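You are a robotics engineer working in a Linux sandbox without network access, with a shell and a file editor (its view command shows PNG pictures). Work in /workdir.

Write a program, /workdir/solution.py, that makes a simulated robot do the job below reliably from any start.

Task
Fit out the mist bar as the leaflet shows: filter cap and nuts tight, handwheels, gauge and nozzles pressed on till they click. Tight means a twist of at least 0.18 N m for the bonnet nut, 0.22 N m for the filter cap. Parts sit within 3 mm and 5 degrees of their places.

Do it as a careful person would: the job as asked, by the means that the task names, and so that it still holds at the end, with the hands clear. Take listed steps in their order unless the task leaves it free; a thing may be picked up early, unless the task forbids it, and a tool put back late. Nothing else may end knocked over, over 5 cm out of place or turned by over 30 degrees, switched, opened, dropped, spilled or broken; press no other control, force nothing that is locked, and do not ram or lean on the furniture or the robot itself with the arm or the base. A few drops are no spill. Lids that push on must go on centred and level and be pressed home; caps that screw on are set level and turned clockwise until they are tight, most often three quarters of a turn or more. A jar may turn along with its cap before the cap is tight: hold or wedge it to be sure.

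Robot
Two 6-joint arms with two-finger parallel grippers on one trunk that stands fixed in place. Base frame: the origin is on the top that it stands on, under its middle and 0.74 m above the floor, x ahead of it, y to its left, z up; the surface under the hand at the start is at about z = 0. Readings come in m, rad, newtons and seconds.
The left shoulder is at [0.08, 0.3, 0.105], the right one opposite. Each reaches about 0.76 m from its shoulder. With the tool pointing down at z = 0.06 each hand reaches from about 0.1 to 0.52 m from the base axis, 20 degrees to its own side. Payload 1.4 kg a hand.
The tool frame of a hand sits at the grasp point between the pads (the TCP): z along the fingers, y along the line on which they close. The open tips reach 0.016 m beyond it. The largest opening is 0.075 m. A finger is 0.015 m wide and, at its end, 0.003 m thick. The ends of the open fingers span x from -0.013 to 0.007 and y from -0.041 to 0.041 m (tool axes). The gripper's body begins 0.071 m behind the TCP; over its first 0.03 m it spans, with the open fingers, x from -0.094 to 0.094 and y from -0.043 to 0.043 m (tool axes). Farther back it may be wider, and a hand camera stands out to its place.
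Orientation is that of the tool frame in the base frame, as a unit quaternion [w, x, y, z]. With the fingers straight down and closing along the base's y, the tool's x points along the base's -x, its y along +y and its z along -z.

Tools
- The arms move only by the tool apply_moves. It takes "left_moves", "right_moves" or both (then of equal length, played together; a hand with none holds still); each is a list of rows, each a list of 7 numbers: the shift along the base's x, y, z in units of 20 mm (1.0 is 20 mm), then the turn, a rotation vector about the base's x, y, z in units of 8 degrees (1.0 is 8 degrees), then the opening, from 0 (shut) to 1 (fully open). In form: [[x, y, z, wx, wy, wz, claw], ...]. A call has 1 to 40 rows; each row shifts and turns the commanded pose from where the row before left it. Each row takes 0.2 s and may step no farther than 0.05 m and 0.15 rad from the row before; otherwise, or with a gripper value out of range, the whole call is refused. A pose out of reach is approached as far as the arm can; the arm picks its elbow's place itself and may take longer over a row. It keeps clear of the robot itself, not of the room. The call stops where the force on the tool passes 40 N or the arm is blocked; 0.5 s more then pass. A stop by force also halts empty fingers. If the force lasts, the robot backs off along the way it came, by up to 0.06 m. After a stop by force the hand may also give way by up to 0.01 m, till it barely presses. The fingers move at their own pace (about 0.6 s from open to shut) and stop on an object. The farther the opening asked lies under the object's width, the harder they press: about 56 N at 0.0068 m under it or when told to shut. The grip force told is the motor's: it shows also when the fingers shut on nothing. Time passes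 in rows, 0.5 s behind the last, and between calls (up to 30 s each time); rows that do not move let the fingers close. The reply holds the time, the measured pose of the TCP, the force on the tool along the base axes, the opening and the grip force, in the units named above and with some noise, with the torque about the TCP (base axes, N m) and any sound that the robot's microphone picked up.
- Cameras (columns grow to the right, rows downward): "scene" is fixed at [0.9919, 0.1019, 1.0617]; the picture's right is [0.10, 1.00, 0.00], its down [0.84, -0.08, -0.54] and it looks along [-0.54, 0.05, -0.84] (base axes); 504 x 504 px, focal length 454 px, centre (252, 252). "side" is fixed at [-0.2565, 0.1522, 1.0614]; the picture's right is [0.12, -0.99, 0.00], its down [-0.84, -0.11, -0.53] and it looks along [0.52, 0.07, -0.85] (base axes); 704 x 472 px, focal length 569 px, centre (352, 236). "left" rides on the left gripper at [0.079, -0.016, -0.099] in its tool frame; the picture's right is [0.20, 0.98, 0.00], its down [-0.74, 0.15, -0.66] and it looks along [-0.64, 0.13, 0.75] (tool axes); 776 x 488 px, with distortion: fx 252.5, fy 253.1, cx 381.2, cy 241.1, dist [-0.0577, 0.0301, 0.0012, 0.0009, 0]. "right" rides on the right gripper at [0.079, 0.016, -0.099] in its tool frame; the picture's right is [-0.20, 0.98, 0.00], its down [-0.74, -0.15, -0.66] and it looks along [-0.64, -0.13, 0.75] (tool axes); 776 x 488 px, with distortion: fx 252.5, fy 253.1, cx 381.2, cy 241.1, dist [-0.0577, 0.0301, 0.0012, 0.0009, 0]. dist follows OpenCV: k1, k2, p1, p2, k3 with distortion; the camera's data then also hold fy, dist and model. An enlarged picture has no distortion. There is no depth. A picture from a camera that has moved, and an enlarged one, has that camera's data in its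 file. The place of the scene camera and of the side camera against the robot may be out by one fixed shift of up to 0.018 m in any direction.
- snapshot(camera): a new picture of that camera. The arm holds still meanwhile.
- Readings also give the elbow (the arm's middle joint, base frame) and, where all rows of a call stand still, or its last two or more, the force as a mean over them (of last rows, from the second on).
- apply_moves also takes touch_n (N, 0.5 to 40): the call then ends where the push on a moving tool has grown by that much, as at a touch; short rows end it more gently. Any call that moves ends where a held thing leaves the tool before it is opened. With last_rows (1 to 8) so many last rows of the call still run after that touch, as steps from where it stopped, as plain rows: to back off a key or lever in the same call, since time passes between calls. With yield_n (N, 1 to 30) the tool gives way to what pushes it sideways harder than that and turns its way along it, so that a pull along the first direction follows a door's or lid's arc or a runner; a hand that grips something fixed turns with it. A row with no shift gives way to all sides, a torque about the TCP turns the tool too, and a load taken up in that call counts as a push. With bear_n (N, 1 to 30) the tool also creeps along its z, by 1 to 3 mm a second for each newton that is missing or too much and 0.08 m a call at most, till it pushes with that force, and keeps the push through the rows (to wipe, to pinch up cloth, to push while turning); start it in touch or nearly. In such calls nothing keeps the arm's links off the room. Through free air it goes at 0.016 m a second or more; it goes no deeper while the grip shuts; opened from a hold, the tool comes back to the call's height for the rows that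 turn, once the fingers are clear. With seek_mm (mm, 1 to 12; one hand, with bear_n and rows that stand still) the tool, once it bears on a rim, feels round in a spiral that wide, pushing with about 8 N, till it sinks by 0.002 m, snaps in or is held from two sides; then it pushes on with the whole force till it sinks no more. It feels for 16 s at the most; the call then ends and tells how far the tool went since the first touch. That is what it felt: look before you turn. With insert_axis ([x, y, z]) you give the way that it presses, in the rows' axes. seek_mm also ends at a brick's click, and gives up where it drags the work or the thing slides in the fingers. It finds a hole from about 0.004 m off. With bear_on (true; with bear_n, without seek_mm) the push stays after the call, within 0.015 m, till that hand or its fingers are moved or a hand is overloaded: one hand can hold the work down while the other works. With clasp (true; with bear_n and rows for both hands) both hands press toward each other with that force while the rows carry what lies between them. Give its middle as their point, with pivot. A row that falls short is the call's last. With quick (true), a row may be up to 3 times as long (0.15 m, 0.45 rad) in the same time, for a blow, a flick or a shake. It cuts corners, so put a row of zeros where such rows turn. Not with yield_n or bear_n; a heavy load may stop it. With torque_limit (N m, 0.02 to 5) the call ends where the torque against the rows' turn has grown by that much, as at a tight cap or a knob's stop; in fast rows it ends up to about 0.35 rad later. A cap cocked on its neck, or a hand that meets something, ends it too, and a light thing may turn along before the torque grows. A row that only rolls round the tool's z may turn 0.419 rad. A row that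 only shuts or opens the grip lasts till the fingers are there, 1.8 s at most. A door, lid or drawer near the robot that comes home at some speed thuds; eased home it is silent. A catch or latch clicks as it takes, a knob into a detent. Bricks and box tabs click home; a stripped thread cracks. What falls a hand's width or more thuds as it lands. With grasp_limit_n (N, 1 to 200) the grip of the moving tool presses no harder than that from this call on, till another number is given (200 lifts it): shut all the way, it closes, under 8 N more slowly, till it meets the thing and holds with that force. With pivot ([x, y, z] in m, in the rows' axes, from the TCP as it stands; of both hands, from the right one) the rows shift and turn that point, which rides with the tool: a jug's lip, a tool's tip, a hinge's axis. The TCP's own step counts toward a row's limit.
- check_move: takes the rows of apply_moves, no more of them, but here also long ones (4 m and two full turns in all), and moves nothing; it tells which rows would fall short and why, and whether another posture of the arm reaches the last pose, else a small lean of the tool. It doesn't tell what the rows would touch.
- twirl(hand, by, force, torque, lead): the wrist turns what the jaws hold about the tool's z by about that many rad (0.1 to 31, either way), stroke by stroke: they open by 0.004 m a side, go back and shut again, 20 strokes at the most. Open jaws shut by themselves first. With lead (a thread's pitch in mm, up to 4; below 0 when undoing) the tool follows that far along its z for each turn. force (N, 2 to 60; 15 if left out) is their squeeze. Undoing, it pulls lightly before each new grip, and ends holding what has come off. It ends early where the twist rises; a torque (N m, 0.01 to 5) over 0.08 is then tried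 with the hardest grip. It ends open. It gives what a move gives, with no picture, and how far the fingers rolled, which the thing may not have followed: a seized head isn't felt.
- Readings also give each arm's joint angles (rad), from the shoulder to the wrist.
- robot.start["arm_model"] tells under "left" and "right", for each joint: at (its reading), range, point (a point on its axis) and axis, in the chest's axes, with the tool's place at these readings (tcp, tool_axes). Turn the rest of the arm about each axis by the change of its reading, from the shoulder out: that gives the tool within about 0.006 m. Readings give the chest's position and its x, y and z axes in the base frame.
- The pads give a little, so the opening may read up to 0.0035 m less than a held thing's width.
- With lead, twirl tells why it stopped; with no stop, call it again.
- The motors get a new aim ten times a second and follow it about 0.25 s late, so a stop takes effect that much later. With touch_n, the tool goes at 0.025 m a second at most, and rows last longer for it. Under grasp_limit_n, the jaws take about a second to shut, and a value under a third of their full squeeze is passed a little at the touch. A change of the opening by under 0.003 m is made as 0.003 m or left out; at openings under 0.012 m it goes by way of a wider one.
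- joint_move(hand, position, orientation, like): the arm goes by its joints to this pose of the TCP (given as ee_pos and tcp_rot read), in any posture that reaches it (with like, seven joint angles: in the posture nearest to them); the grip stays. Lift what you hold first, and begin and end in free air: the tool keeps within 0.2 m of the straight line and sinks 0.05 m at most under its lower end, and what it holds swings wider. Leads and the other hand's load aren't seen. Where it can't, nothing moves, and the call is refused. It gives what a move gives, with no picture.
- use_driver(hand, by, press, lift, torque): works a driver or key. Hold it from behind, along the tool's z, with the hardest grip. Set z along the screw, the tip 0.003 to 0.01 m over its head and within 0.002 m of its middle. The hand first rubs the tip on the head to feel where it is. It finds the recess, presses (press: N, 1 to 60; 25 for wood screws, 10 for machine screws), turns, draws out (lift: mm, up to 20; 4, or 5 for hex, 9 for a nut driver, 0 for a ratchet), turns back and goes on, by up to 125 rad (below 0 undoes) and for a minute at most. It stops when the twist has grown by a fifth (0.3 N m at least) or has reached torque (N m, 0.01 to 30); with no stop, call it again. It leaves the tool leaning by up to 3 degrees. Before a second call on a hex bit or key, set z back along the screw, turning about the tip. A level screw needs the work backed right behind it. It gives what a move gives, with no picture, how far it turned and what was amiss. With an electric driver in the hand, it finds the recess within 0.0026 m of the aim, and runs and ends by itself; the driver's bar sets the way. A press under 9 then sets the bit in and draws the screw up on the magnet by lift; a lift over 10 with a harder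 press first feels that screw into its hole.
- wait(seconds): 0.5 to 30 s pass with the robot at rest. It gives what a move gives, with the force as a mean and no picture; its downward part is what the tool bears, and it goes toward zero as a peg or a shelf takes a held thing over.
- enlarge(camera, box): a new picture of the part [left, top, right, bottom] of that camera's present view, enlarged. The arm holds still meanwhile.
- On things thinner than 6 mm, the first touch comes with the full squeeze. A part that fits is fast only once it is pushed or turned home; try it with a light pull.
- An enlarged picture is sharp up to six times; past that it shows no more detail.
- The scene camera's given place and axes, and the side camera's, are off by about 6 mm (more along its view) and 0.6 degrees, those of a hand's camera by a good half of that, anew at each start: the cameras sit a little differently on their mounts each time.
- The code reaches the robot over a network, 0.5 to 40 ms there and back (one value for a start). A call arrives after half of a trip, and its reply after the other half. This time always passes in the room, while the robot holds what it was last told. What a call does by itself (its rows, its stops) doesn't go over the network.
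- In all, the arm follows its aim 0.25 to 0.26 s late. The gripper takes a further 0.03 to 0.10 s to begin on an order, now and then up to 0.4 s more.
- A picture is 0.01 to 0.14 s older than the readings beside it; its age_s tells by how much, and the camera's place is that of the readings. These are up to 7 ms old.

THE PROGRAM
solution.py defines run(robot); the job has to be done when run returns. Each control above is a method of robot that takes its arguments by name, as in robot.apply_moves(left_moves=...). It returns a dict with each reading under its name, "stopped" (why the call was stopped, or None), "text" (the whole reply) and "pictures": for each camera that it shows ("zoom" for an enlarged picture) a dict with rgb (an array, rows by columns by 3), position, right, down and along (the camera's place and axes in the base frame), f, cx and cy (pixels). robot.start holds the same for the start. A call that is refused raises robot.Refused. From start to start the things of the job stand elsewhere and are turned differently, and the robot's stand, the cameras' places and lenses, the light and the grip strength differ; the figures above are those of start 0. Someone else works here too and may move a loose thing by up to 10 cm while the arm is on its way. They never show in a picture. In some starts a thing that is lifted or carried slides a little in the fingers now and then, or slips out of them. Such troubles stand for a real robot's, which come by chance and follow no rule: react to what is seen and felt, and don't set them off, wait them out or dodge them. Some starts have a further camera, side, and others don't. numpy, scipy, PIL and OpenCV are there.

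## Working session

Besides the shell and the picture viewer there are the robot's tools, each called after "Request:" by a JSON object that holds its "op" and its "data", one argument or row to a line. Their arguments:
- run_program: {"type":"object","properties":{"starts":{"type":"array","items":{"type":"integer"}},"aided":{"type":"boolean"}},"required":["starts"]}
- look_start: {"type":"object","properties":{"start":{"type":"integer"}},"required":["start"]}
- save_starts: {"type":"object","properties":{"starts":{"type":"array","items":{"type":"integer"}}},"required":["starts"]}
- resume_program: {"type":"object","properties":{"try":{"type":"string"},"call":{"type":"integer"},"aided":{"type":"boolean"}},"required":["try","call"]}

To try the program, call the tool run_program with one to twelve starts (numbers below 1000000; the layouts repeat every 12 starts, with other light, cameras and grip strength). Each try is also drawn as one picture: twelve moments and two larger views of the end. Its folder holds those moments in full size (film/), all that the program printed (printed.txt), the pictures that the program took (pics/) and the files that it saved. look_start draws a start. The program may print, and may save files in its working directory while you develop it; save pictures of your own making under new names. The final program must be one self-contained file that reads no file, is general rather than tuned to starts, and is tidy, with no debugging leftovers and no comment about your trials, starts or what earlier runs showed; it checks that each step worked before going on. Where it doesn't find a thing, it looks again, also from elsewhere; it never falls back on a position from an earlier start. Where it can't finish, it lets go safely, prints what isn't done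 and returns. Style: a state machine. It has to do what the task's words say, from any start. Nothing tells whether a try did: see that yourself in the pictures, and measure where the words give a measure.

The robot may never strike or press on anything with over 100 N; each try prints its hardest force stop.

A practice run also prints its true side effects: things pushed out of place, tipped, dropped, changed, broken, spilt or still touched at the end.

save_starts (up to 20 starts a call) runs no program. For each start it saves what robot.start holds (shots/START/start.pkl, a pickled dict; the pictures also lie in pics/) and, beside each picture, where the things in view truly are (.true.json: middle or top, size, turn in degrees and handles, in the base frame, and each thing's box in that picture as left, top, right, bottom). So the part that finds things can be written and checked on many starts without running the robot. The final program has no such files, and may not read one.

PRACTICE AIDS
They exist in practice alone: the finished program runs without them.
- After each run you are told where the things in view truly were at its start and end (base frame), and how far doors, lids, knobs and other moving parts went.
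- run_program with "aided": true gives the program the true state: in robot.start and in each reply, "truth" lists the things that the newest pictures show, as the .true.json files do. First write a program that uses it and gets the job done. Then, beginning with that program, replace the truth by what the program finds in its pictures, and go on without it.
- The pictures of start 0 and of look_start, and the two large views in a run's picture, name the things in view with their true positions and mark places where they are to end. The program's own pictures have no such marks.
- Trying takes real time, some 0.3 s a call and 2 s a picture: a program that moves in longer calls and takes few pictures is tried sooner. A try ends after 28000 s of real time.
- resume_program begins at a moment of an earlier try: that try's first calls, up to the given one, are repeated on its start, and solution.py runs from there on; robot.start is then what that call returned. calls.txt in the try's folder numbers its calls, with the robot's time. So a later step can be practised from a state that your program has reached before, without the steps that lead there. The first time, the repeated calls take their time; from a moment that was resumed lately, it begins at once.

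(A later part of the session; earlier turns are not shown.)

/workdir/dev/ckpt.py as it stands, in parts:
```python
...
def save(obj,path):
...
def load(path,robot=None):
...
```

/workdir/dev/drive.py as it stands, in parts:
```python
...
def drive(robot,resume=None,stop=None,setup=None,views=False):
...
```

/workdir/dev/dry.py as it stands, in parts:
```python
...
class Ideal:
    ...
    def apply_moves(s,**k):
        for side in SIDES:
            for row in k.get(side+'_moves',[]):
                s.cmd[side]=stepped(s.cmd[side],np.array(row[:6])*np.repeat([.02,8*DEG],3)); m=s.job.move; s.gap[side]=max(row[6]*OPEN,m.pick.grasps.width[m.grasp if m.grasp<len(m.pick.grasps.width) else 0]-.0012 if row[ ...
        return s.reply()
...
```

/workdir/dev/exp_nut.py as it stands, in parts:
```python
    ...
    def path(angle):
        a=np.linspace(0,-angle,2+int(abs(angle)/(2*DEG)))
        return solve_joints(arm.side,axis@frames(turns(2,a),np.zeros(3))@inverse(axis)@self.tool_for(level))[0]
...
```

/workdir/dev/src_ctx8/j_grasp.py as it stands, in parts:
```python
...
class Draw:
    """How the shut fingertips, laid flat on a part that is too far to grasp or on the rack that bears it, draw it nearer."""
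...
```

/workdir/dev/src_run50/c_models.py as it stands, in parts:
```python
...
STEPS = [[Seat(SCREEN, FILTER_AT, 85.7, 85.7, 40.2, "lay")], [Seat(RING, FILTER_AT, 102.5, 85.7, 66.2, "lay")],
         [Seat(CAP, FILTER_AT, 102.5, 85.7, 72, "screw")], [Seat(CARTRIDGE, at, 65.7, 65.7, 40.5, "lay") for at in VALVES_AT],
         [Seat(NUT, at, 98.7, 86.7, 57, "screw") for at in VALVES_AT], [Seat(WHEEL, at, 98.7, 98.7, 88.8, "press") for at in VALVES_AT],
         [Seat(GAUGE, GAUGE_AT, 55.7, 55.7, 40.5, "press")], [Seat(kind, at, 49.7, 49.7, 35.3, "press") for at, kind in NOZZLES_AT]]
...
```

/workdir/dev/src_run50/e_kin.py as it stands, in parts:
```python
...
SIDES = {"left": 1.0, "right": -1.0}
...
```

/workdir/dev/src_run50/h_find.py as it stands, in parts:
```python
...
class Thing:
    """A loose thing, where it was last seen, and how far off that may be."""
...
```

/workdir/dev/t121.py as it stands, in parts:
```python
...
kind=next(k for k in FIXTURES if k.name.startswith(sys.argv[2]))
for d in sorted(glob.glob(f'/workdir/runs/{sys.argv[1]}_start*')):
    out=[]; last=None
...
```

View /workdir/v/m.png

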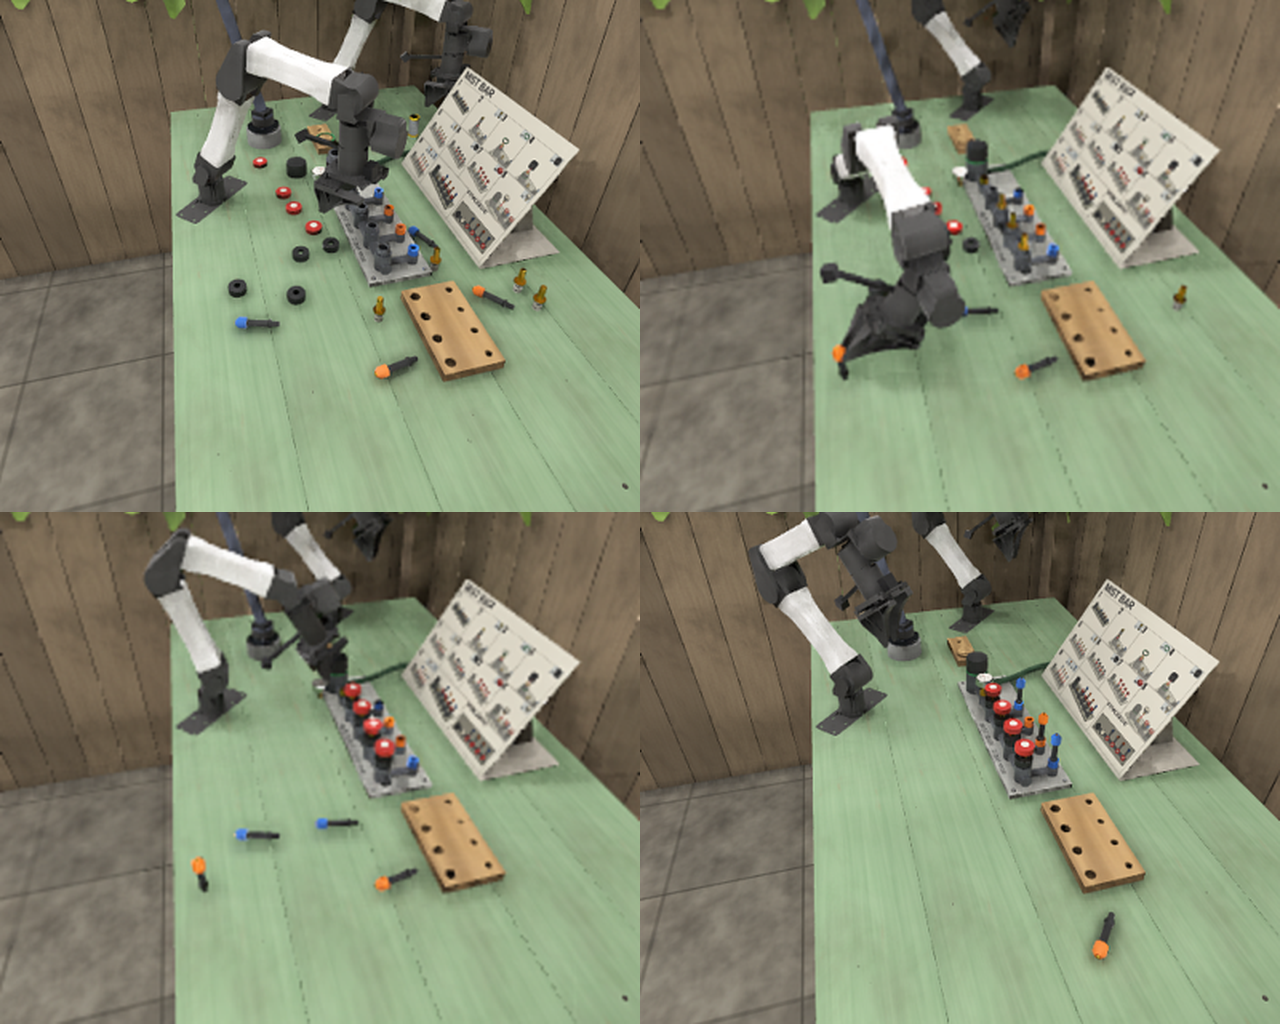

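```bash
cd /workdir && awk '$2>2380' runs/050_start65/calls.txt | awk '{printf "%s:%s:%s ", $1,int($2),substr($4,1,1)}' | cut -c1-3000; echo; ls runs/050_start65/pics | grep png | sort -n | tail -62 | tr '\n' ' '
```

```text
1250:2380:a 1251:2380:e 1252:2384:a 1253:2384:a 1254:2385:a 1255:2386:a 1256:2387:a 1257:2388:a 1258:2389:a 1259:2390:a 1260:2391:a 1261:2392:a 1262:2394:a 1263:2394:e 1264:2402:a 1265:2402:e 1266:2403:e 1267:2404:a 1268:2405:a 1269:2406:a 1270:2407:a 1271:2408:a 1272:2409:a 1273:2409:a 1274:2410:a 1275:2411:a 1276:2413:a 1277:2416:a 1278:2418:a 1279:2420:a 1280:2421:a 1281:2423:a 1282:2424:a 1283:2427:a 1284:2429:a 1285:2429:e 1286:2431:j 1287:2432:a 1288:2438:a 1289:2438:e 1290:2441:a 1291:2441:e 1292:2443:a 1293:2443:e 1294:2446:a 1295:2447:a 1296:2448:a 1297:2449:a 1298:2450:a 1299:2451:a 1300:2452:a 1301:2452:a 1302:2453:a 1303:2454:a 1304:2455:a 1305:2457:a 1306:2459:a 1307:2459:e 1308:2459:e 1309:2463:a 1310:2463:e 1311:2463:e 1312:2466:j 1313:2468:a 1314:2471:a 1315:2471:e 1316:2474:a 1317:2476:a 1318:2477:a 1319:2478:a 1320:2479:a 1321:2480:a 1322:2481:a 1323:2482:a 1324:2483:a 1325:2483:a 1326:2484:a 1327:2486:a 1328:2486:e 1329:2489:j 1330:2490:a 1331:2499:a 1332:2504:a 1333:2504:e 1334:2507:a 1335:2508:a 1336:2509:a 1337:2511:a 1338:2512:a 1339:2513:a 1340:2514:a 1341:2515:a 1342:2516:a 1343:2517:a 1344:2518:a 1345:2519:a 1346:2520:a 1347:2521:a 1348:2522:a 1349:2523:a 1350:2524:a 1351:2525:a 1352:2526:a 1353:2527:a 1354:2529:a 1355:2529:e 1356:2532:j 1357:2533:a 1358:2542:a 1359:2546:a 1360:2546:e 1361:2549:a 1362:2550:a 1363:2551:a 1364:2552:a 1365:2553:a 1366:2554:a 1367:2555:a 1368:2556:a 1369:2557:a 1370:2557:a 1371:2558:a 1372:2559:a 1373:2561:a 1374:2563:a 1375:2563:e 1376:2568:a 1377:2568:e 1378:2568:e 1379:2574:a 1380:2574:e 1381:2584:a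 1382:2584:e 1383:2585:e 1384:2586:c 1385:2595:a 1386:2599:a 1387:2600:e 1388:2610:a 1389:2610:a 1390:2610:e 1391:2611:e 1392:2616:a 1393:2616:e 1394:2616:e 1395:2623:a 1396:2623:e 1397:2623:e 1398:2623:e 1399:2630:a 1400:2630:e 1401:2630:e 1402:2634:a 1403:2634:e 1404:2634:e 1405:2639:a 1406:2639:e 1407:2640:e 1408:2640:e 1409:2640:e 1410:2644:a 1411:2645:e 1412:2645:e 1413:2650:a 1414:2650:e 1415:2650:e 1416:2650:e 1417:2651:e 1418:2655:a 1419:2655:e 1420:2656:e 1421:2661:a 1422:2661:e 1423:2665:a 1424:2665:e 1425:2665:e 1426:2665:e 1427:2672:a 1428:2672:e 1429:2678:a 1430:2679:j 1431:2680:a 1432:2683:a 1433:2683:e 1434:2686:a 1435:2687:a 1436:2688:a 1437:2689:a 1438:2690:a 1439:2691:a 1440:2692:a 1441:2693:a 1442:2695:a 1443:2695:e 1444:2704:a 1445:2710:a 1446:2710:e 1447:2710:e 1448:2716:a 1449:2716:e 1450:2716:e 1451:2717:a 1452:2719:a 1453:2720:a 1454:2721:a 1455:2723:a 1456:2724:a 1457:2725:a 1458:2726:a 1459:2726:a 1460:2727:a 1461:2728:a 1462:2729:a 1463:2731:a 1464:2733:a 1465:2735:a 1466:2736:a 1467:2738:a 1468:2739:a 1469:2741:a 1470:2742:a 1471:2744:a 1472:2746:a 1473:2747:a 1474:2750:a 1475:2750:e 1476:2754:a 

1282_zoom.png 1284_zoom.png 1311_zoom.png 1315_zoom.png 1327_zoom.png 1329_zoom.png 1330_zoom.png 1349_zoom.png 1353_zoom.png 1355_zoom.png 1357_zoom.png 1371_zoom.png 1372_zoom.png 1374_zoom.png 1375_zoom.png 1379_zoom.png 1392_zoom.png 1398_zoom.png 1420_zoom.png 1425_zoom.png 1440_zoom.png 1442_zoom.png 1443_zoom.png 1445_zoom.png 1447_zoom.png 1448_zoom.png 1452_zoom.png 1455_zoom.png 1456_zoom.png 1458_zoom.png 1459_zoom.png 1462_zoom.png 1463_zoom.png 1464_zoom.png 1466_zoom.png 1467_zoom.png 1469_zoom.png 1470_zoom.png 1472_zoom.png 1473_zoom.png 1474_zoom.png 1475_zoom.png 1477_zoom.png 1478_zoom.png 1480_zoom.png 1481_zoom.png 1482_zoom.png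 1483_zoom.png 1485_zoom.png 1486_zoom.png 1488_zoom.png 1490_zoom.png 1491_zoom.png 1492_zoom.png 1494_zoom.png 1499_zoom.png 1509_zoom.png 1512_zoom.png 1513_zoom.png 1515_zoom.png 1516_zoom.png 1541_zoom.png 
```

```bash
cd /workdir && cat > dev/pm.py <<'E'
"""pm.py RUN_start first last [cols width]: montage of the program's pictures by file number"""
import sys,glob,os,json
from PIL import Image,ImageDraw
d='/workdir/runs/'+sys.argv[1]+'/pics/'; a,b=int(sys.argv[2]),int(sys.argv[3])
cols=int(sys.argv[4]) if len(sys.argv)>4 else 6; w=int(sys.argv[5]) if len(sys.argv)>5 else 250; h=w*3//4
fs=sorted((int(os.path.basename(f).split('_')[0]),f) for f in glob.glob(d+'*.png')); fs=[x for x in fs if a<=x[0]<=b]
m=Image.new('RGB',(cols*w,-(-len(fs)//cols)*h))
for i,(n,f) in enumerate(fs):
    im=Image.open(f).convert('RGB'); im.thumbnail((w,h)); m.paste(im,(i%cols*w,i//cols*h))
    j=json.load(open(f[:-3]+'json')); ImageDraw.Draw(m).text((i%cols*w+2,i//cols*h+2),f"{n} {[round(x,2) for x in j['position']]}",fill=(255,255,0))
m.save('/workdir/v/m.png'); print(len(fs),m.size)
E
python dev/pm.py 050_start65 1311 1466 6 250
```

```text
33 (1500, 1122)
```

View /workdir/v/m.png

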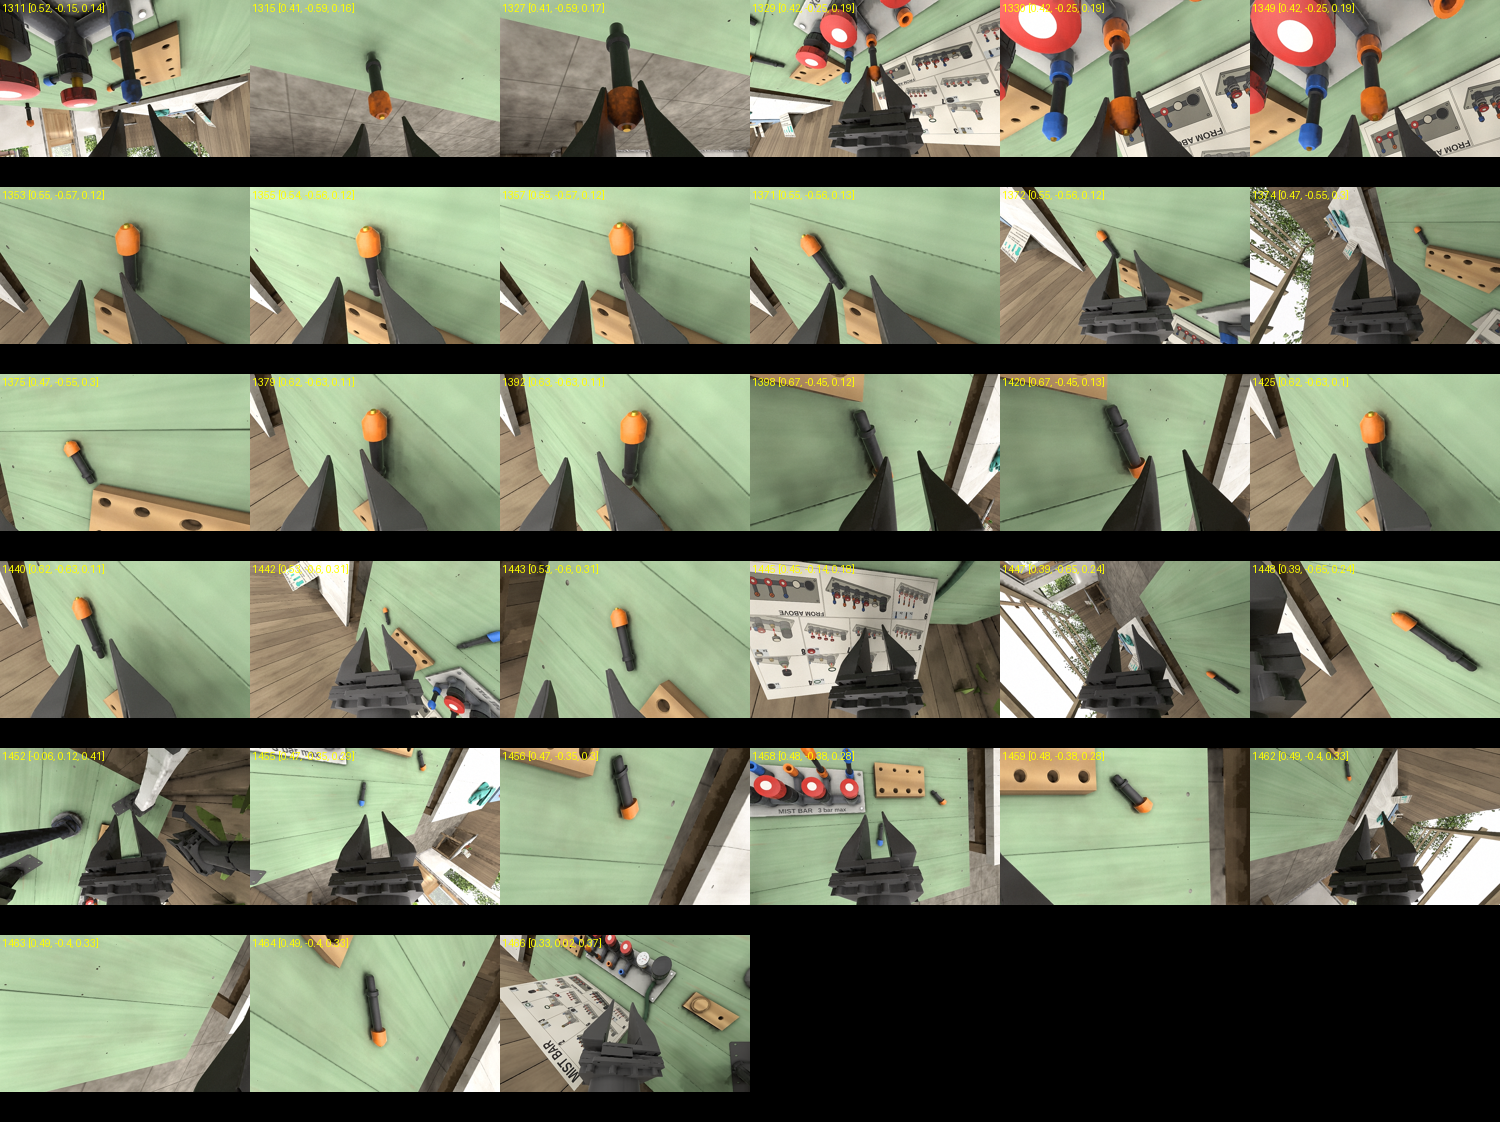

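```bash
cd /workdir && cat > dev/ends.py <<'E'
"""ends.py RUN: the end view of each try, cropped round the handwheels"""
import sys,glob,numpy as np,cv2
tiles=[]
for d in sorted(glob.glob(f'/workdir/runs/{sys.argv[1]}_start*'),key=lambda s:int(s.split('start')[-1])):
    im=cv2.imread(sorted(glob.glob(d+'/film/*.png'))[-1]); b,g,r=im.astype(int).transpose(2,0,1)
    red=(r>140)&(g<0.42*r)&(b<0.45*r)
    y,x=np.nonzero(red); cy,cx=(int(np.median(y)),int(np.median(x))) if len(y) else (200,320)
    c=cv2.getRectSubPix(im,(130,120),(cx,cy-8)); c=cv2.resize(c,None,fx=3,fy=3,interpolation=cv2.INTER_CUBIC)
    cv2.putText(c,d.split('start')[-1],(4,22),0,0.8,(0,255,255),2); tiles.append(c)
while len(tiles)%4: tiles.append(0*tiles[0])
cv2.imwrite('/workdir/v/m.png',np.vstack([np.hstack(tiles[i:i+4]) for i in range(0,len(tiles),4)]))
E
python dev/ends.py 050; cat dev/resume.py; sed -n 1,60p dev/lib.py
```

```text
"""go(robot,[(checkpoint, first state or None, stop)...]): picks the checkpoint whose readings match robot.start"""
from drive import *
def go(robot,cases):
    def gap(c):
        job=ckpt.load('/workdir/runs/'+c[0],None)[0]
        return min(norm(np.subtract(a.reply[a.side+'_ee_pos'],robot.start[a.side+'_ee_pos'])) if a.side+'_ee_pos' in robot.start else 9 for a in job.scene.arms) if 0 else sum(norm(np.subtract(a.reply[a.side+'_ee_pos'],robot.start[a.side+'_ee_pos'])) for a in job.scene.arms if a.side+'_ee_pos' in robot.start)
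    path,first,stop=min(cases,key=gap) if 'left_ee_pos' in robot.start else cases[0]
    print(path); drive(robot,resume='/workdir/runs/'+path,setup=first if callable(first) else lambda job:first,stop=stop)
def fitted(kind,n=1,limit=400):
    t=[]
    def stop(job,name):
        if DBG.spy.t: t.append(DBG.spy.t)
        return sum(x.kind is kind for x in job.scene.fitted)>=n or t and t[-1]-t[0]>limit
    return stop
import glob,sys,pickle,os
os.environ['OMP_NUM_THREADS']=os.environ['OPENBLAS_NUM_THREADS']='1'
sys.path[:0]=['/workdir/dev','/workdir']
class DBG: log=None; spy=None; shots=[]; n=0
def note(*a):
    if DBG.log:
        f=lambda x: np.array2string(np.round(x,1),separator=' ',max_line_width=200).replace('  ',' ').replace('  ',' ').replace('[ ','[') if isinstance(x,np.ndarray) else f'{x:.3g}' if isinstance(x,float) else str(x)
        DBG.log.write(f'{DBG.spy.n} t{DBG.spy.t:.0f} '+' '.join(map(f,a))+'\n'); DBG.log.flush()
def shot(view,tag,bodies=(),others=()):
    if DBG.log:
        im=view.picture['rgb'][:,:,::-1].copy()
        for b in bodies:
            for p in Outline(view,b,list(others),7.0).pixels: cv2.circle(im,tuple(int(v) for v in p*8),9,(255,0,255),-1,cv2.LINE_AA,3)
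        cv2.putText(im,f'{DBG.spy.n} {tag}',(5,22),0,.8,(0,0,255),2); cv2.imwrite(f's{DBG.spy.n:04d}_{tag}.jpg',im)
for _f in sorted(glob.glob('/workdir/src/*.py')): exec(compile(open(_f).read(),_f,'exec'))
cv2.setNumThreads(1)
np.set_printoptions(precision=4,suppress=True,linewidth=170)
def truth_of(job):
    """true place of the listed thing of the moved kind that is nearest to the seat: in the bar frame against the seat's xy"""
    T=DBG.spy and getattr(DBG.spy,'truth',None); m=job.move
    if not T or not m.seat: return ''
    if isinstance(T,dict): T=T.get('things',[])
    key=m.thing.kind.name.split()[-1]; c=[t for t in T if key in t['name'] and 'centre' in t]
    if not c: return ''
    at=(job.scene.bar@m.seat.pose)[:3,3]; g=lambda t: np.array(t['centre'])
    t=min(c,key=lambda t:norm(g(t)[:2]-at[:2]))
    if norm(g(t)[:2]-at[:2])>.03: return ''
    return 'TRUE %s z%s yaw %s tilt %s'%(np.round(((g(t)-at)@job.scene.bar[:3,:3])[:2]*1e3),np.round(np.array(t.get('foot_top_z',[0]))*1e3),t.get('yaw'),t.get('tilt'))
```

View /workdir/v/m.png

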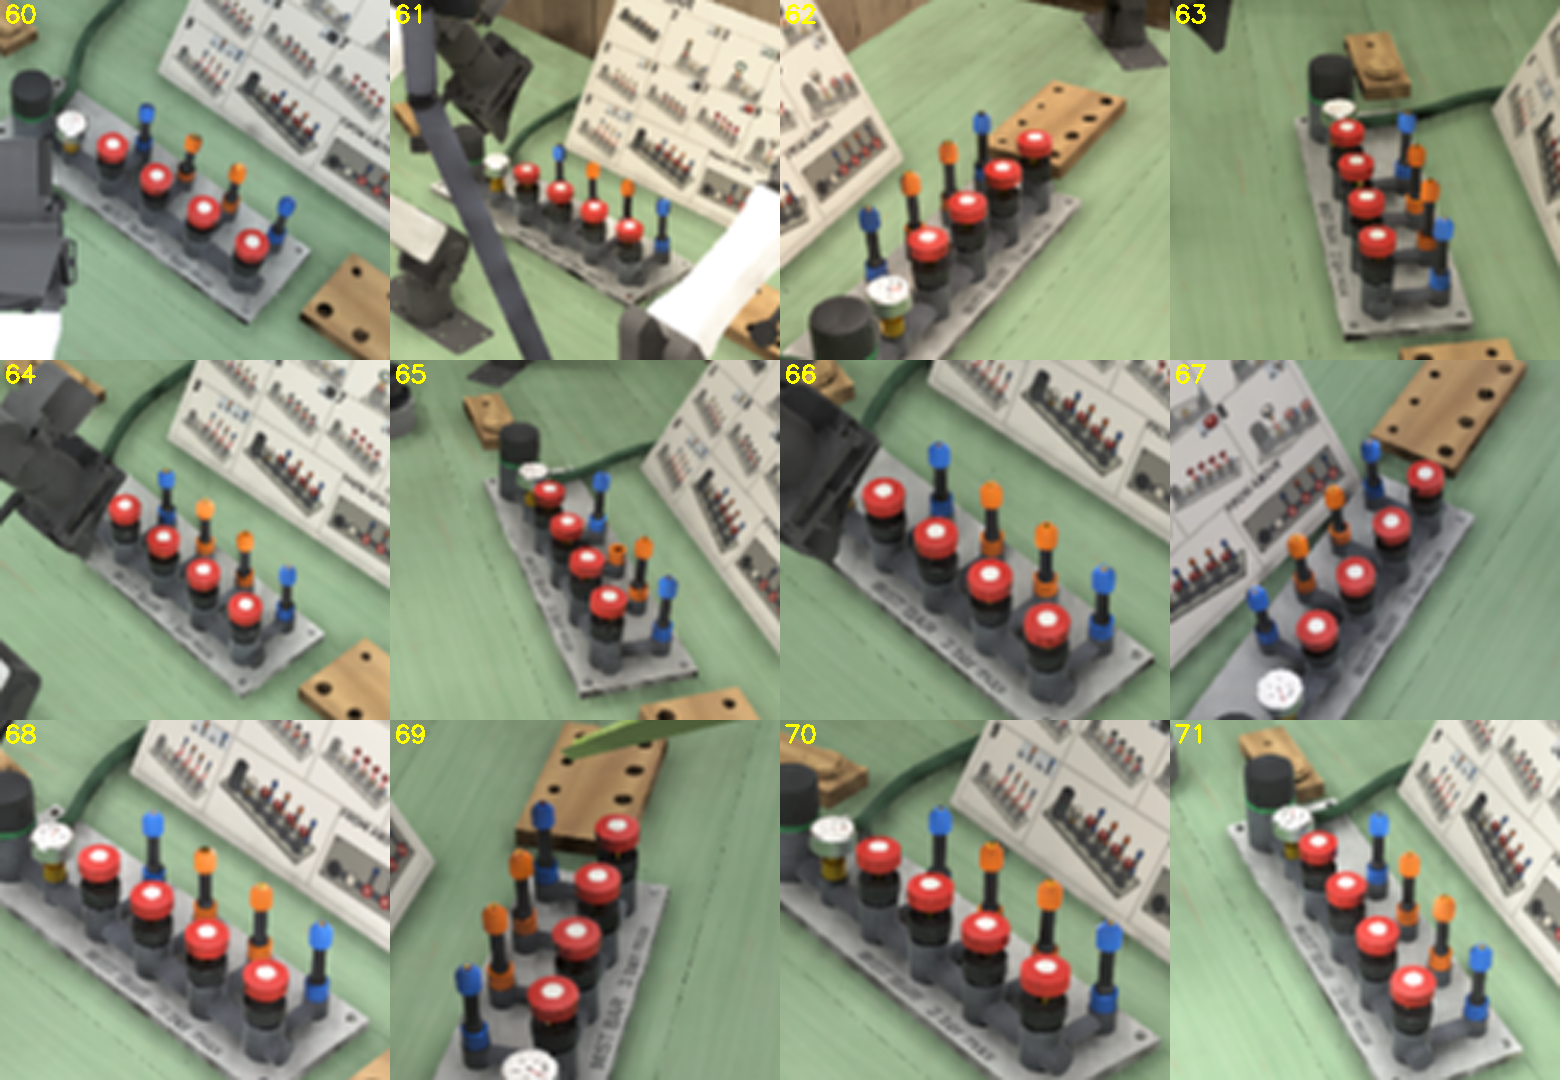

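```bash
cd /workdir && cat >> dev/resume.py <<'E'
def afresh(left):
    """setup for a try without checkpoints: everything counts as fitted but the seats STEPS[i][j] in left"""
    def setup(job):
        keep=[STEPS[i][j] for i,j in left]
        job.scene.fitted=[Thing(s.kind,s.pose) for step in STEPS for s in step if s not in keep]
        job.todo=[[s for s in step if s in keep] for step in STEPS]
    return setup
E
cat > solution.py <<'E'
import sys; sys.path.insert(0,'/workdir/dev')
from resume import *
def run(robot):
    print(sorted(robot.start)); print([t for t in robot.start.get('truth',[]) if 'nozzle' in str(t)][:4])
    drive(robot,setup=afresh([(7,0),(7,1)]),stop=lambda job,name: DBG.spy.t>3200)
E
cat src/k_survey.py src/g_arm.py
```

```text
# ---------------------------------------------------------------- looking round

MARKS = np.array([(x, y, 40) for x, y in VALVES_AT + [FILTER_AT, GAUGE_AT] + [at for at, _ in NOZZLES_AT]]) * MM


class Survey:
    """Looks round: finds the bar, calibrates the arms on it and finds the loose things."""

    def __init__(self, scene):
        self.scene, self.chance = scene, np.random.default_rng(1)

    def find_bar(self):
        scene = self.scene
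        for swing in (0, 0.5, -0.5, 1.0, -1.0):
            for arm in scene.arms:
                arm.follow((PARKED + [swing, 0, 0, 0, 0, 0], FAST), rest=3)
            if scene.spot_bar([scene.look(arm) for arm in scene.arms]):
                return True
        return False

    def bar_outlooks(self, room, count, near):
        """Postures that show the bar, from near or from wherever, and differ from one another as much as can be."""
        marks, joints = carry(self.scene.bar, MARKS), room.outlooks(self.chance, 2500)
        views = [room.camera_view(q) for q in joints]
        worth = np.array([(past_fingers(view, marks) * sight_of(view, marks) ** (1 if near else 0.15)).sum() for view in views])
        joints = joints[np.argsort(-worth)[:max(count, min((8 if near else 60) * count, (worth > 0.6 * worth.max()).sum()))]]
        chosen = [joints[0]]
        while len(chosen) < min(count, len(joints)):
            apart = np.linalg.norm((joints[:, None] - chosen) * [1, 1, 1, 1.5, 1.5, 0.7], axis=-1).min(1)
            chosen.append(joints[np.argmax(apart)])
        ordered = [chosen.pop(0)]
        while chosen:
            ordered.append(chosen.pop(np.argmin([norm(q - ordered[-1]) for q in chosen])))
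        return ordered

    def look_at_bar(self, arm):
        """A picture of the bar, enlarged if that is far."""
        return self.scene.look(arm, carry(self.scene.bar, MARKS), 0.06)

    def calibrate(self):
        """Learns each arm's errors from its fingers and from views of the bar."""
        scene, finger_views, bar_views = self.scene, [], []
        arms = sorted(scene.arms, key=lambda arm: norm(shoulder(arm.side) - scene.bar[:3, 3]))
        for arm in arms:
            for joints in self.bar_outlooks(Room(scene, arm), 7, arm is arms[0]):
                if Room(scene, arm).travel(joints, rest=4):
                    bar_views.append(self.look_at_bar(arm))
                    if sum(view.arm is arm for view in finger_views) < 3:
                        finger_views.append(scene.look(arm, carry(arm.pose, [(0, -0.04, 0.01), (0, 0.04, 0.01), (0, 0, -0.04)]), 0.015))
                        scene.see_fingers(finger_views[-1])
                    scene.see_bar(bar_views[-1])
            Room(scene, arm).travel(PARKED)
        scene.calibration.loosen()
        for view in finger_views:
            scene.see_fingers(view)
        sound = [view.arm for view in bar_views if scene.see_bar(view)]
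        note('bar views', [arm.side[0] for arm in sound], 'of', len(bar_views))  #D
        scene.spot_leaflet(bar_views)
        for groups in ((FIXTURES,), (FIXTURES, PARTS)):
            for view in bar_views:
                scene.see_bar(view)
                scene.notice(view, groups)
        return sound.count(arms[0]) >= 3

    def complete(self):
        """Tells whether all things are known, with those that are fitted."""
        scene = self.scene
        known = [thing.kind for thing in scene.loose if thing.sightings] + [thing.kind for thing in scene.fitted]
        return all(known.count(kind) >= kind.count for kind in FIXTURES + PARTS)

    def wanted(self):
        """The places of the table, and how much each is still worth a look."""
        cells = carry(self.scene.bar, CELLS)
        out = np.min([np.linalg.norm(cells - shoulder(side), axis=1) for side in SIDES], 0)
        return cells, self.scene.unseen * (out < 0.86)

    def glance(self, arm):
        """Takes in what a hand sees from where it is: the whole picture, then enlarged what that shows poorly."""
        scene = self.scene
        first = wide = scene.look(arm)
        marks = carry(scene.bar, MARKS)
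        if past_fingers(wide, marks).mean() > 0.5 and norm(marks.mean(0) - wide.pose[:3, 3]) > 0.45:
            first = self.look_at_bar(arm)
        scene.see_bar(first)
        wide.pose, wide.waver = first.pose, first.waver
        scene.notice(wide)
        cells, _ = self.wanted()
        pixels = wide.project(cells)[0] / [wide.width, wide.height]
        for _ in range(3):
            worth = self.wanted()[1] * wide.open_cells * (sight_of(wide, cells, 2.6) - sight_of(wide, cells))
            index = np.flatnonzero(worth > 0.02)
            gains = (np.abs(pixels[index, None] - pixels[index]).max(-1) < 0.16) @ worth[index]
            if not len(index) or gains.max() < 10:
                break
            view = scene.look(arm, cells[index[np.argmax(gains)]], closest=2.6)
            view.pose, view.waver = first.pose, first.waver
            scene.notice(view)

    def look_further(self, places=None):
        """Looks at some places, or else at what hasn't been seen well. Tells whether there was a way to do so."""
        scene, options = self.scene, []
        cells, worth = self.wanted() if places is None else (places, np.ones(len(places)))
        for arm in scene.arms:
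            room = Room(scene, arm)
            for joints in room.outlooks(self.chance) if not arm.held else ():
                view = room.camera_view(joints)
                options.append(((past_fingers(view, cells) * sight_of(view, cells)) @ worth / (4 + np.abs(joints - arm.joints).max()), arm, joints))
        for _, arm, joints in sorted(options, key=lambda option: -option[0])[:12]:
            if Room(scene, arm).travel(joints, rest=3):
                self.glance(arm)
                for place in () if places is None else places:
                    view = scene.look(arm, place, 0.1)
                    scene.see_bar(view)
                    scene.notice(view)
                return True
        return False


# ---------------------------------------------------------------- arms

VERBOSE = False  #D
OPEN, STRETCHED = 0.075, 0.65
FAST, SLOW = 0.04, 0.01
STIFFNESS = np.array([80.0, 80, 80, 10, 10, 10])
FRICTION, FRICTION_PER_LOAD = np.array([8, 5, 9, 10, 12, 11]) * MM, np.array([2, 2, 1.5, 7, 7, 7]) * MM
FLEX = np.array([1.1, 1.0, 3.0, 5.0]) * MM
PLAY, SAG = np.array([1.5, 1, 0.4, 1, 1, 1.6]) * MM, np.array([0, -2, -2, -2, 0, 0]) * MM


class Calibration:
    """A Kalman filter for the place of the bar, and for each arm's joint offsets, camera mount, give under load and play at the base."""

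    def __init__(self):
        self.state = np.r_[np.zeros(3), np.zeros(12), FLEX, PLAY[0], np.zeros(12), FLEX, PLAY[0]]
        self.loosen()

    def loosen(self):
        arm = [0.01, 0.012, 0.02, 0.03, 0.03, 0.06] + [0.004] * 3 + [0.006] * 3 + [0.0004, 0.0005, 0.003, 0.003, 0.0011]
        self.doubt = np.diag(np.r_[0.02, 0.02, 0.06, arm, arm] ** 2)

    def of(self, side, state=None):
        return (self.state if state is None else state)[3:].reshape(2, -1)[int(side == "right")]

    def bar(self, state=None):
        x, y, yaw = (self.state if state is None else state)[:3]
        return frame(rot_z(yaw), (x, y, 0))

    def slopes(self, pose_of):
        """How a pose, given as a function of the state, changes with it."""
        pose = pose_of(self.state)
        return np.array([step_between(pose, pose_of(self.state + step)) for step in np.eye(len(self.state)) * 1e-6]).T / 1e-6

    def learn(self, view, solids, seen, others, noise, guess, least=0.45):
        """Fits solids to a view; `seen` gives their pose as a function of the state. Returns the fit if it is sound."""
        pose, slopes = seen(self.state), self.slopes(seen)
        doubt = slopes @ self.doubt @ slopes.T + noise
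        reach = np.clip(2.5 * math.sqrt(np.linalg.eigvalsh(doubt[:3, :3])[-1]), 2 * MM, 0.014)
        fit = Fit(view, Body(solids, pose), others, doubt, reach, guess(pose, reach))
        if fit.match < least or fit.points < 30:
            return None
        softening = np.linalg.inv(np.eye(6) + fit.knowledge @ noise)
        self.doubt = np.linalg.inv(np.linalg.inv(self.doubt) + slopes.T @ softening @ fit.knowledge @ slopes)
        self.doubt = (self.doubt + self.doubt.T) / 2
        self.state = self.state + self.doubt @ slopes.T @ softening @ fit.evidence
        return fit


class Arm:
    """One arm. Poses and joint angles are the true ones as far as the calibration knows them; the aim that is
    sent to the motors leads them by each joint's sag, friction and play."""

    def __init__(self, robot, side, calibration):
        self.robot, self.side, self.calibration = robot, side, calibration
        self.lens = robot.start["pictures"][side]
        self.read, self.lag = None, np.zeros(6)
        self.stickiness, self.push = np.ones(6), np.zeros(6)
        self.take(robot.start)
        self.aim, self.opening, self.adrift, self.heard = self.read.copy(), OPEN, False, ""
        self.mount = inverse(tool_pose(side, self.read)) @ picture_pose(self.lens)
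        self.held, self.failures = None, []

    def take(self, reply):
        """Keeps the readings of a reply."""
        side, sign = self.side, -SIDES[self.side]
        q = reply[side + "_joint angles"]
        rough = np.array([sign * q[0], q[1], q[3], q[4], sign * (q[5] - math.pi / 2), sign * q[6]])
        slopes = jacobian(side, rough)[:3]
        read = rough + slopes.T @ np.linalg.solve(slopes @ slopes.T + 0.12 ** 2 * np.eye(3), reply[side + "_ee_pos"] - tool_pose(side, rough)[:3, 3])
        if self.read is not None:
            self.lag = np.clip(self.lag - (read - self.read) / np.maximum(self.play(), 0.4 * MM), -1, 1)
        self.read, self.gap = read, reply[side + "_finger_gap"]
        self.wrench = np.r_[reply[side + "_contact_force"], reply[side + "_torque"]]
        self.reply = reply

    def play(self, state=None):
        """How far each joint stays behind its reading once it moves; `lag` is the share of that which is taken up."""
        return np.r_[self.calibration.of(self.side, state)[16], PLAY[1:]]

    def bias(self, torques, state=None):
        """How far the joints are beyond their readings when they bear these torques."""
        own = self.calibration.of(self.side, state)
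        return own[:6] + np.r_[0, own[12:16], 0] * torques

    def true(self, reading, state=None):
        read, lag = reading
        return read + lag * self.play(state) + self.bias(gravity(self.side, read), state)

    @property
    def joints(self):
        return self.read + self.lag * self.play() + self.bias(gravity(self.side, self.read) - torques_for(self.side, self.read, self.push))

    @property
    def pose(self):
        return tool_pose(self.side, self.joints)

    def camera_in_tool(self, state=None):
        return stepped(self.mount, self.calibration.of(self.side, state)[6:12])

    def camera(self, reading, state=None):
        return tool_pose(self.side, self.true(reading, state)) @ self.camera_in_tool(state)

    def row(self, step):
        return np.r_[step / np.repeat([0.02, 8 * DEG], 3), self.opening / OPEN].tolist()

    def rows_to(self, aims):
        rows, last = [], self.aim
        for aim in aims:
            span = step_between(*tool_pose(self.side, np.array([last, aim])))
            count = 1 + int(max(norm(span[:3]) / 0.042, norm(span[3:]) / 0.13, np.abs(aim - last).max() / 0.2))
            poses = tool_pose(self.side, np.linspace(last, aim, count + 1))
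            rows += [self.row(step_between(a, b)) for a, b in itertools.pairwise(poses)]
            last = aim
        return rows

    def solve(self, poses):
        """The joint angles for tool poses, and how far inside the motors' ranges they are (below 0: out of reach)."""
        joints, beyond = solve_joints(self.side, poses)
        return joints, self.inside(joints) - beyond

    def inside(self, joints):
        reading = joints - self.bias(0)
        return np.minimum(reading - LOWEST, HIGHEST - reading).min(-1)

    def raised(self, tools, by):
        """Tool poses so much higher. With the arm nearly stretched they swing up about its shoulder, to stay within reach."""
        joints, far = self.solve(tools)[0], np.linalg.norm(tools[..., :2, 3] - shoulder(self.side)[:2], axis=-1) - LINKS[1, 0]
        swung = by * np.interp(joints[..., 2], (0.9, 1.3), (1, 0))
        joints[..., 1] -= swung / far
        return frames(np.eye(3), np.multiply.outer(by - swung, UP)) @ tool_pose(self.side, joints)

    def anchor(self):
        """Tells the motors their aim outright, as after a call that was cut short it is unknown."""
        pose = tool_pose(self.side, self.aim)
        turn = np.roll(Rotation.from_matrix(pose[:3, :3]).as_quat(), 1)
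        with contextlib.suppress(self.robot.Refused):
            self.take(self.robot.joint_move(hand=self.side, position=pose[:3, 3].tolist(), orientation=turn.tolist(),
                                            like=self.reply[self.side + "_joint angles"]))
            self.adrift = False

    def send(self, aims, opening=None, **options):
        """Plays aims (joint angles as read) as rows. Tells whether all of them were played."""
        if self.adrift:
            self.anchor()
        aims = np.clip(aims, LOWEST - [0, 0, 0.07, 0, 0, 0], HIGHEST)
        self.opening = self.opening if opening is None else float(np.clip(opening, 0, OPEN))
        rows, self.aim = self.rows_to(aims), aims[-1]
        for first in range(0, len(rows), 40):
            reply = self.robot.apply_moves(**{self.side + "_moves": rows[first:first + 40]}, **options)
            self.take(reply)
            self.heard += " ".join(line for line in reply["text"].splitlines() if "heard" in line)
            if reply["stopped"] or "out of reach" in reply["text"]:
                note('cut short:', reply['stopped'], [l for l in reply['text'].splitlines() if 'reach' in l])  #D
                self.aim, self.adrift, self.push = self.read.copy(), True, np.zeros(6)
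                return False
        return True

    def rows_of(self, legs):
        """The joint angles, row by row, along legs: each is a path of joint angles and its pace in metres a row."""
        goals = [self.joints]
        for path, pace in legs:
            goals += list(eased(self.side, np.r_[goals[-1:], np.atleast_2d(path)], pace))
        return np.array(goals)

    def leads(self, goals, pushes):
        """The aims that take the joints through some goals while the tool pushes, and for the last of them each joint's
        friction, the way it goes and the angle at which it took that way."""
        aims, last, turned, way, slack = [], goals[0], goals[0], np.zeros(6), -self.lag
        for goal, push in zip(goals[1:], pushes):
            moved = np.abs(goal - last) > 1.5 * MM
            turned = np.where(moved & (np.sign(goal - last) != way), last, turned)
            way, last = np.where(moved, np.sign(goal - last), way), np.where(moved, goal, last)
            slack = np.where(way == 0, slack, way)
            load = torques_for(self.side, goal, push)
            borne = gravity(self.side, goal) - load
            aims.append(goal - self.bias(borne) + SAG + slack * self.play() + way * self.friction(borne) + load / STIFFNESS)
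        return aims, self.friction(borne), way, turned

    def reaches(self, *legs):
        """Asks the robot whether it would follow some legs without meeting itself."""
        if self.adrift:
            self.anchor()
        aims = np.array(self.leads(self.rows_of(legs), itertools.repeat(np.zeros(6)))[0])
        poses = tool_pose(self.side, np.r_[[self.aim], aims[::-(1 + len(aims) // 40)][::-1]])
        rows = [self.row(step_between(a, b)) for a, b in itertools.pairwise(poses)]
        return "every row is in reach" in self.robot.check_move(**{self.side + "_moves": rows})["text"]

    def follow(self, *legs, rest=2, free=True, push=(0,) * 6, **options):
        """Goes along legs while its push (a force, and its moment about the base's origin) changes to the one given.
        In free air it learns the joints' friction."""
        goals, push = list(self.rows_of(legs)), np.array(push, float)
        ramp = 1 + int(norm(push[:3] - self.push[:3]) / 3)
        goals += goals[-1:] * max(ramp + 1 - len(goals), 0)
        aims, friction, way, turned = self.leads(goals, [self.push + (push - self.push) * min(row / ramp, 1) for row in range(1, len(goals))])
        self.push = push
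        played = self.send(aims + aims[-1:] * rest + [aims[-1] - way * friction], **options)
        short = (goals[-1] - self.joints) * (np.abs(goals[-1] - turned) > 12 * MM) * np.abs(way)
        note('   short', short * 1e3, 'way', way.astype(int), 'free' if free else '') if VERBOSE else 0  #D
        if played and free and goals[-1][2] > 1.1 and legs and legs[-1][1] < FAST:
            self.stickiness = np.clip(self.stickiness * (1 + 0.08 * way * np.clip(short, -8 * MM, 8 * MM) / friction), 0.7, 1.4)
        return played

    def exerted(self):  #D
        return np.linalg.lstsq(jacobian(self.side, self.joints).T, STIFFNESS * (self.aim - self.read - SAG), rcond=1e-3)[0]  #D
  #D
    def dip(self, point, depth):
        """Lowers a point of the tool by the shoulder joint alone, step by step till it is there or stands on something.
        The other joints stick and keep it on its way."""
        top, first, slope = carry(self.pose, point)[2], self.joints[1], -self.slopes(point)[2, 1]
        friction, aim = self.friction(gravity(self.side, self.read))[1], self.aim.copy()
        aim[1] = self.read[1] + SAG[1] + 0.7 * friction
        for _ in range(16):
            sunk = top - carry(self.pose, point)[2]
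            wrist_gave, shoulder_lags = (self.joints[1] - first) * slope - sunk, ((aim - self.read - SAG)[1] - 1.25 * friction) * slope
            if depth - sunk < 0.6 * MM or wrist_gave > 1.3 * MM or shoulder_lags > 3 * MM:
                break
            aim[1] += np.clip(0.85 * (depth - sunk), 1.2 * MM, 3 * MM) / slope
            if not self.send([aim] * 2):
                return
        note('   dip', depth * 1e3, 'left', (depth - sunk) * 1e3, 'gave', wrist_gave * 1e3, 'calls', _, 'lead', (aim - self.read - SAG)[1] / friction)  #D
        aim[1] = self.read[1] + SAG[1]
        self.send([aim])

    def friction(self, torques):
        """By how much the aim has to lead each joint to move it while it bears these torques."""
        return (FRICTION + FRICTION_PER_LOAD * np.abs(torques)) * self.stickiness

    def doubt_in_height(self, tool):
        """By how much the shoulder's friction may leave the tool above or below a pose."""
        joints = self.solve(tool)[0]
        return 2 * MM + self.friction(gravity(self.side, joints))[1] * abs(jacobian(self.side, joints)[2, 1]) / 2

    def slopes(self, point):
        """How a point of the tool moves with each joint."""
        slopes = jacobian(self.side, self.joints)
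        return slopes[:3] + np.cross(slopes[3:].T, self.pose[:3, :3] @ point).T

    def line_to(self, pose, start=None):
        """The joint angles along a straight line to a pose of the tool."""
        start = self.pose if start is None else start
        span = step_between(start, pose)
        count = 1 + int(max(norm(span[:3]) / 0.004, norm(span[3:]) / 0.04))
        return solve_joints(self.side, np.array([stepped(start, span * (i + 1) / count) for i in range(count)]))[0]

    def go(self, pose, pace=0.015, **options):
        return self.follow((self.line_to(pose), pace), **options)

    def unswung(self, pose, point):
        """A pose, leaned a little about a point of the tool where that spares a move of the base joint, which moves coarsely."""
        swing, wrist, pivot = self.joints[0], carry(pose, -TCP), carry(pose, point)
        sideways = np.array([-math.sin(swing), math.cos(swing), 0])
        axis = np.cross(wrist - pivot, sideways)
        lean = -axis * ((wrist - shoulder(self.side)) @ sideways) / (axis @ axis)
        return frame(rot_vec(lean), pivot) @ shifted(pose, -pivot) if norm(lean) < 1.3 * DEG else pose

    def nudge(self, point, goal, within):
        """Turns the wrist, which moves more finely than the arm, till a dip would take a point of the tool to a goal."""
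        misses = [np.inf] * 2
        for _ in range(6):
            slopes, miss = self.slopes(point)[:, [1, 3, 4]], goal - carry(self.pose, point)
            turn = np.linalg.solve(slopes.T @ slopes + 0.01 ** 2 * np.eye(3), slopes.T @ miss)[1:]
            misses.append(norm(miss - slopes[:, 0] * miss[2] / slopes[2, 0]))
            if misses[-1] < within or misses[-1] > 0.9 * misses[-3] > 2 * within:
                break
            if not self.follow((self.joints + np.r_[0, 0, 0, np.clip(turn, -0.03, 0.03), 0], FAST)):
                break
        return misses[-1] < within

    def creep(self, point, goal):
        """Lowers a point of the tool to a goal by small joint moves of the shoulder and the wrist, as rows make the
        nearly stretched arm jump. Tells whether it got there."""
        for _ in range(40):
            slopes, miss = self.slopes(point)[:, [1, 3, 4]], goal - carry(self.pose, point)
            lengths = np.linalg.norm(slopes, axis=0)
            left = np.maximum(np.linalg.solve(slopes.T @ slopes + 0.02 ** 2 * np.eye(3), slopes.T @ miss) * lengths, [0, -1, -1])
            note('   creep', miss * 1e3, left * 1e3, self.read[1:5] * 1e3, (self.aim - self.read)[1:5] * 1e3)  #D
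            if np.abs(left).max() < 1.5 * MM or (self.aim - self.read)[1] > 0.08:
                break
            step = np.sign(left) * np.clip(0.3 * np.abs(left), MM, 4 * MM) * (np.abs(left) > MM)
            self.aim = self.aim + np.eye(6)[:, [1, 3, 4]] @ (step / lengths)
            self.anchor()
        return np.abs(left).max() < 4 * MM

    def grip(self, opening, **options):
        """Works the fingers while the arm stands still."""
        self.send([self.aim] * 3, opening, **options)

    def look(self, points=None, margin=0.01, closest=6):
        """A picture from the hand, enlarged on some points (`closest` times at most) if any are given."""
        height, width = self.lens["rgb"].shape[:2]
        reading = (self.read, self.lag)
        pose = self.camera(reading)
        low, high = np.zeros(2), np.array([width, height], float)
        if points is not None:
            local = carry(inverse(pose), np.atleast_2d(points))
            depth = np.maximum(local[:, 2:], 0.03)
            slope = np.clip(local[:, :2] / depth, -1.5, 1.5)
            square = (slope ** 2).sum(1, keepdims=True)
            k1, k2 = self.lens["dist"][:2]
            pixels = slope * (1 + k1 * square + k2 * square ** 2) * self.lens["f"] + [self.lens["cx"], self.lens["cy"]]
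            rim = margin / depth * self.lens["f"]
            first, last = (pixels - rim).min(0), (pixels + rim).max(0)
            half = high / 2 * np.clip(((last - first) / high).max(), 1 / closest, 1)
            middle = np.clip((first + last) / 2, half, high - half)
            low, high = np.maximum(middle - half, 0), np.minimum(middle + half, high)
        reply = self.robot.enlarge(camera=self.side, box=[*map(float, low), *map(float, high)])
        view = View(reply["pictures"]["zoom"], pose)
        view.arm, view.reading, view.gap, view.zoom = self, reading, self.gap, width / (high - low)[0]
        return view


def pushing(point, force):
    """A downward push at a point."""
    return -force * np.r_[UP, np.cross(point, UP)]


def eased(side, path, pace):
    """The rows that lead along a path of joint angles, beginning and ending gently."""
    travel = np.linalg.norm(np.diff(tool_pose(side, path)[:, :3, 3], axis=0), axis=1)
    along = np.r_[0, np.cumsum(np.maximum(travel, 0.3 * np.linalg.norm(np.diff(path, axis=0), axis=1)) + 1e-9)]
    count = math.ceil(along[-1] / pace) + 2 * (along[-1] > pace)
    steps = np.minimum(np.minimum(np.arange(count) + 1, count - np.arange(count)), 3)
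    return np.array([np.interp(np.cumsum(steps) / steps.sum() * along[-1], along, angles) for angles in path.T]).T


def picture_pose(picture):
    axes = np.c_[picture["right"], picture["down"], picture["along"]]
    return frame(Rotation.from_matrix(axes).as_matrix(), picture["position"])
```

```bash
cd /workdir && cat >> dev/resume.py <<'E'
def restart(robot,key,lift=None):
    """gives a resumed robot a full start again; prints the true things whose name holds key"""
    r=robot.wait(seconds=0.5); r['pictures']={}
    for side in SIDES:
        s=robot.snapshot(camera=side); r['pictures'][side]=s['pictures'][side]
        T=s.get('truth') or []; T=T.get('things',[]) if isinstance(T,dict) else T
        print(side,r[side+'_ee_pos'],r[side+'_tcp_rot'],r[side+'_finger_gap'],r[side+'_joint angles'],[(t.get('centre'),t.get('yaw')) for t in T if key in t['name']])
    if lift:
        robot.apply_moves(**{lift+'_moves':[[-0.2,0,1,0,0,0,0.4]]*7}); return restart(robot,key)
    robot.start=r
def adrift(setup):
    def both(job):
        setup(job)
        for a in job.scene.arms: a.adrift=True
    return both
E
cat > solution.py <<'E'
import sys; sys.path.insert(0,'/workdir/dev')
from resume import *
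def run(robot):
    restart(robot,'orange','right')
    drive(robot,setup=adrift(afresh([(7,0),(7,1)])),stop=lambda job,name: DBG.spy.t>3000)
E
cat dev/spy.py | head -40
```

```text
"""Practice-only instrumentation."""
import pickle,time,cv2,numpy as np
class Spy:
    def __init__(s,robot): s.robot=robot; s.start=robot.start; s.Refused=robot.Refused; s.log=[]; s.n=0; s.t=0; s.spent=0; s.last=robot.start
    def __getattr__(s,name):
        def call(**k):
            t=time.time(); r=getattr(s.robot,name)(**k); s.spent+=time.time()-t; s.n+=1; s.t=r.get('time_s',s.t); s.last=r; s.truth=r.get('truth',getattr(s,'truth',None))
            s.log.append(dict(n=s.n,name=name,args=k,r={a:b for a,b in r.items() if a not in('pictures',)}))
            return r
        return call
def keep_view(view,tag,store,scene):
    p={k:v for k,v in view.picture.items() if k!='rgb'}
    store.append(dict(tag=tag,pic=p,png=cv2.imencode('.png',view.picture['rgb'])[1],pose=view.pose.copy(),side=view.arm.side,zoom=view.zoom,reading=view.reading,gap=view.gap,other=view.other_joints,state=scene.calibration.state.copy()))
```

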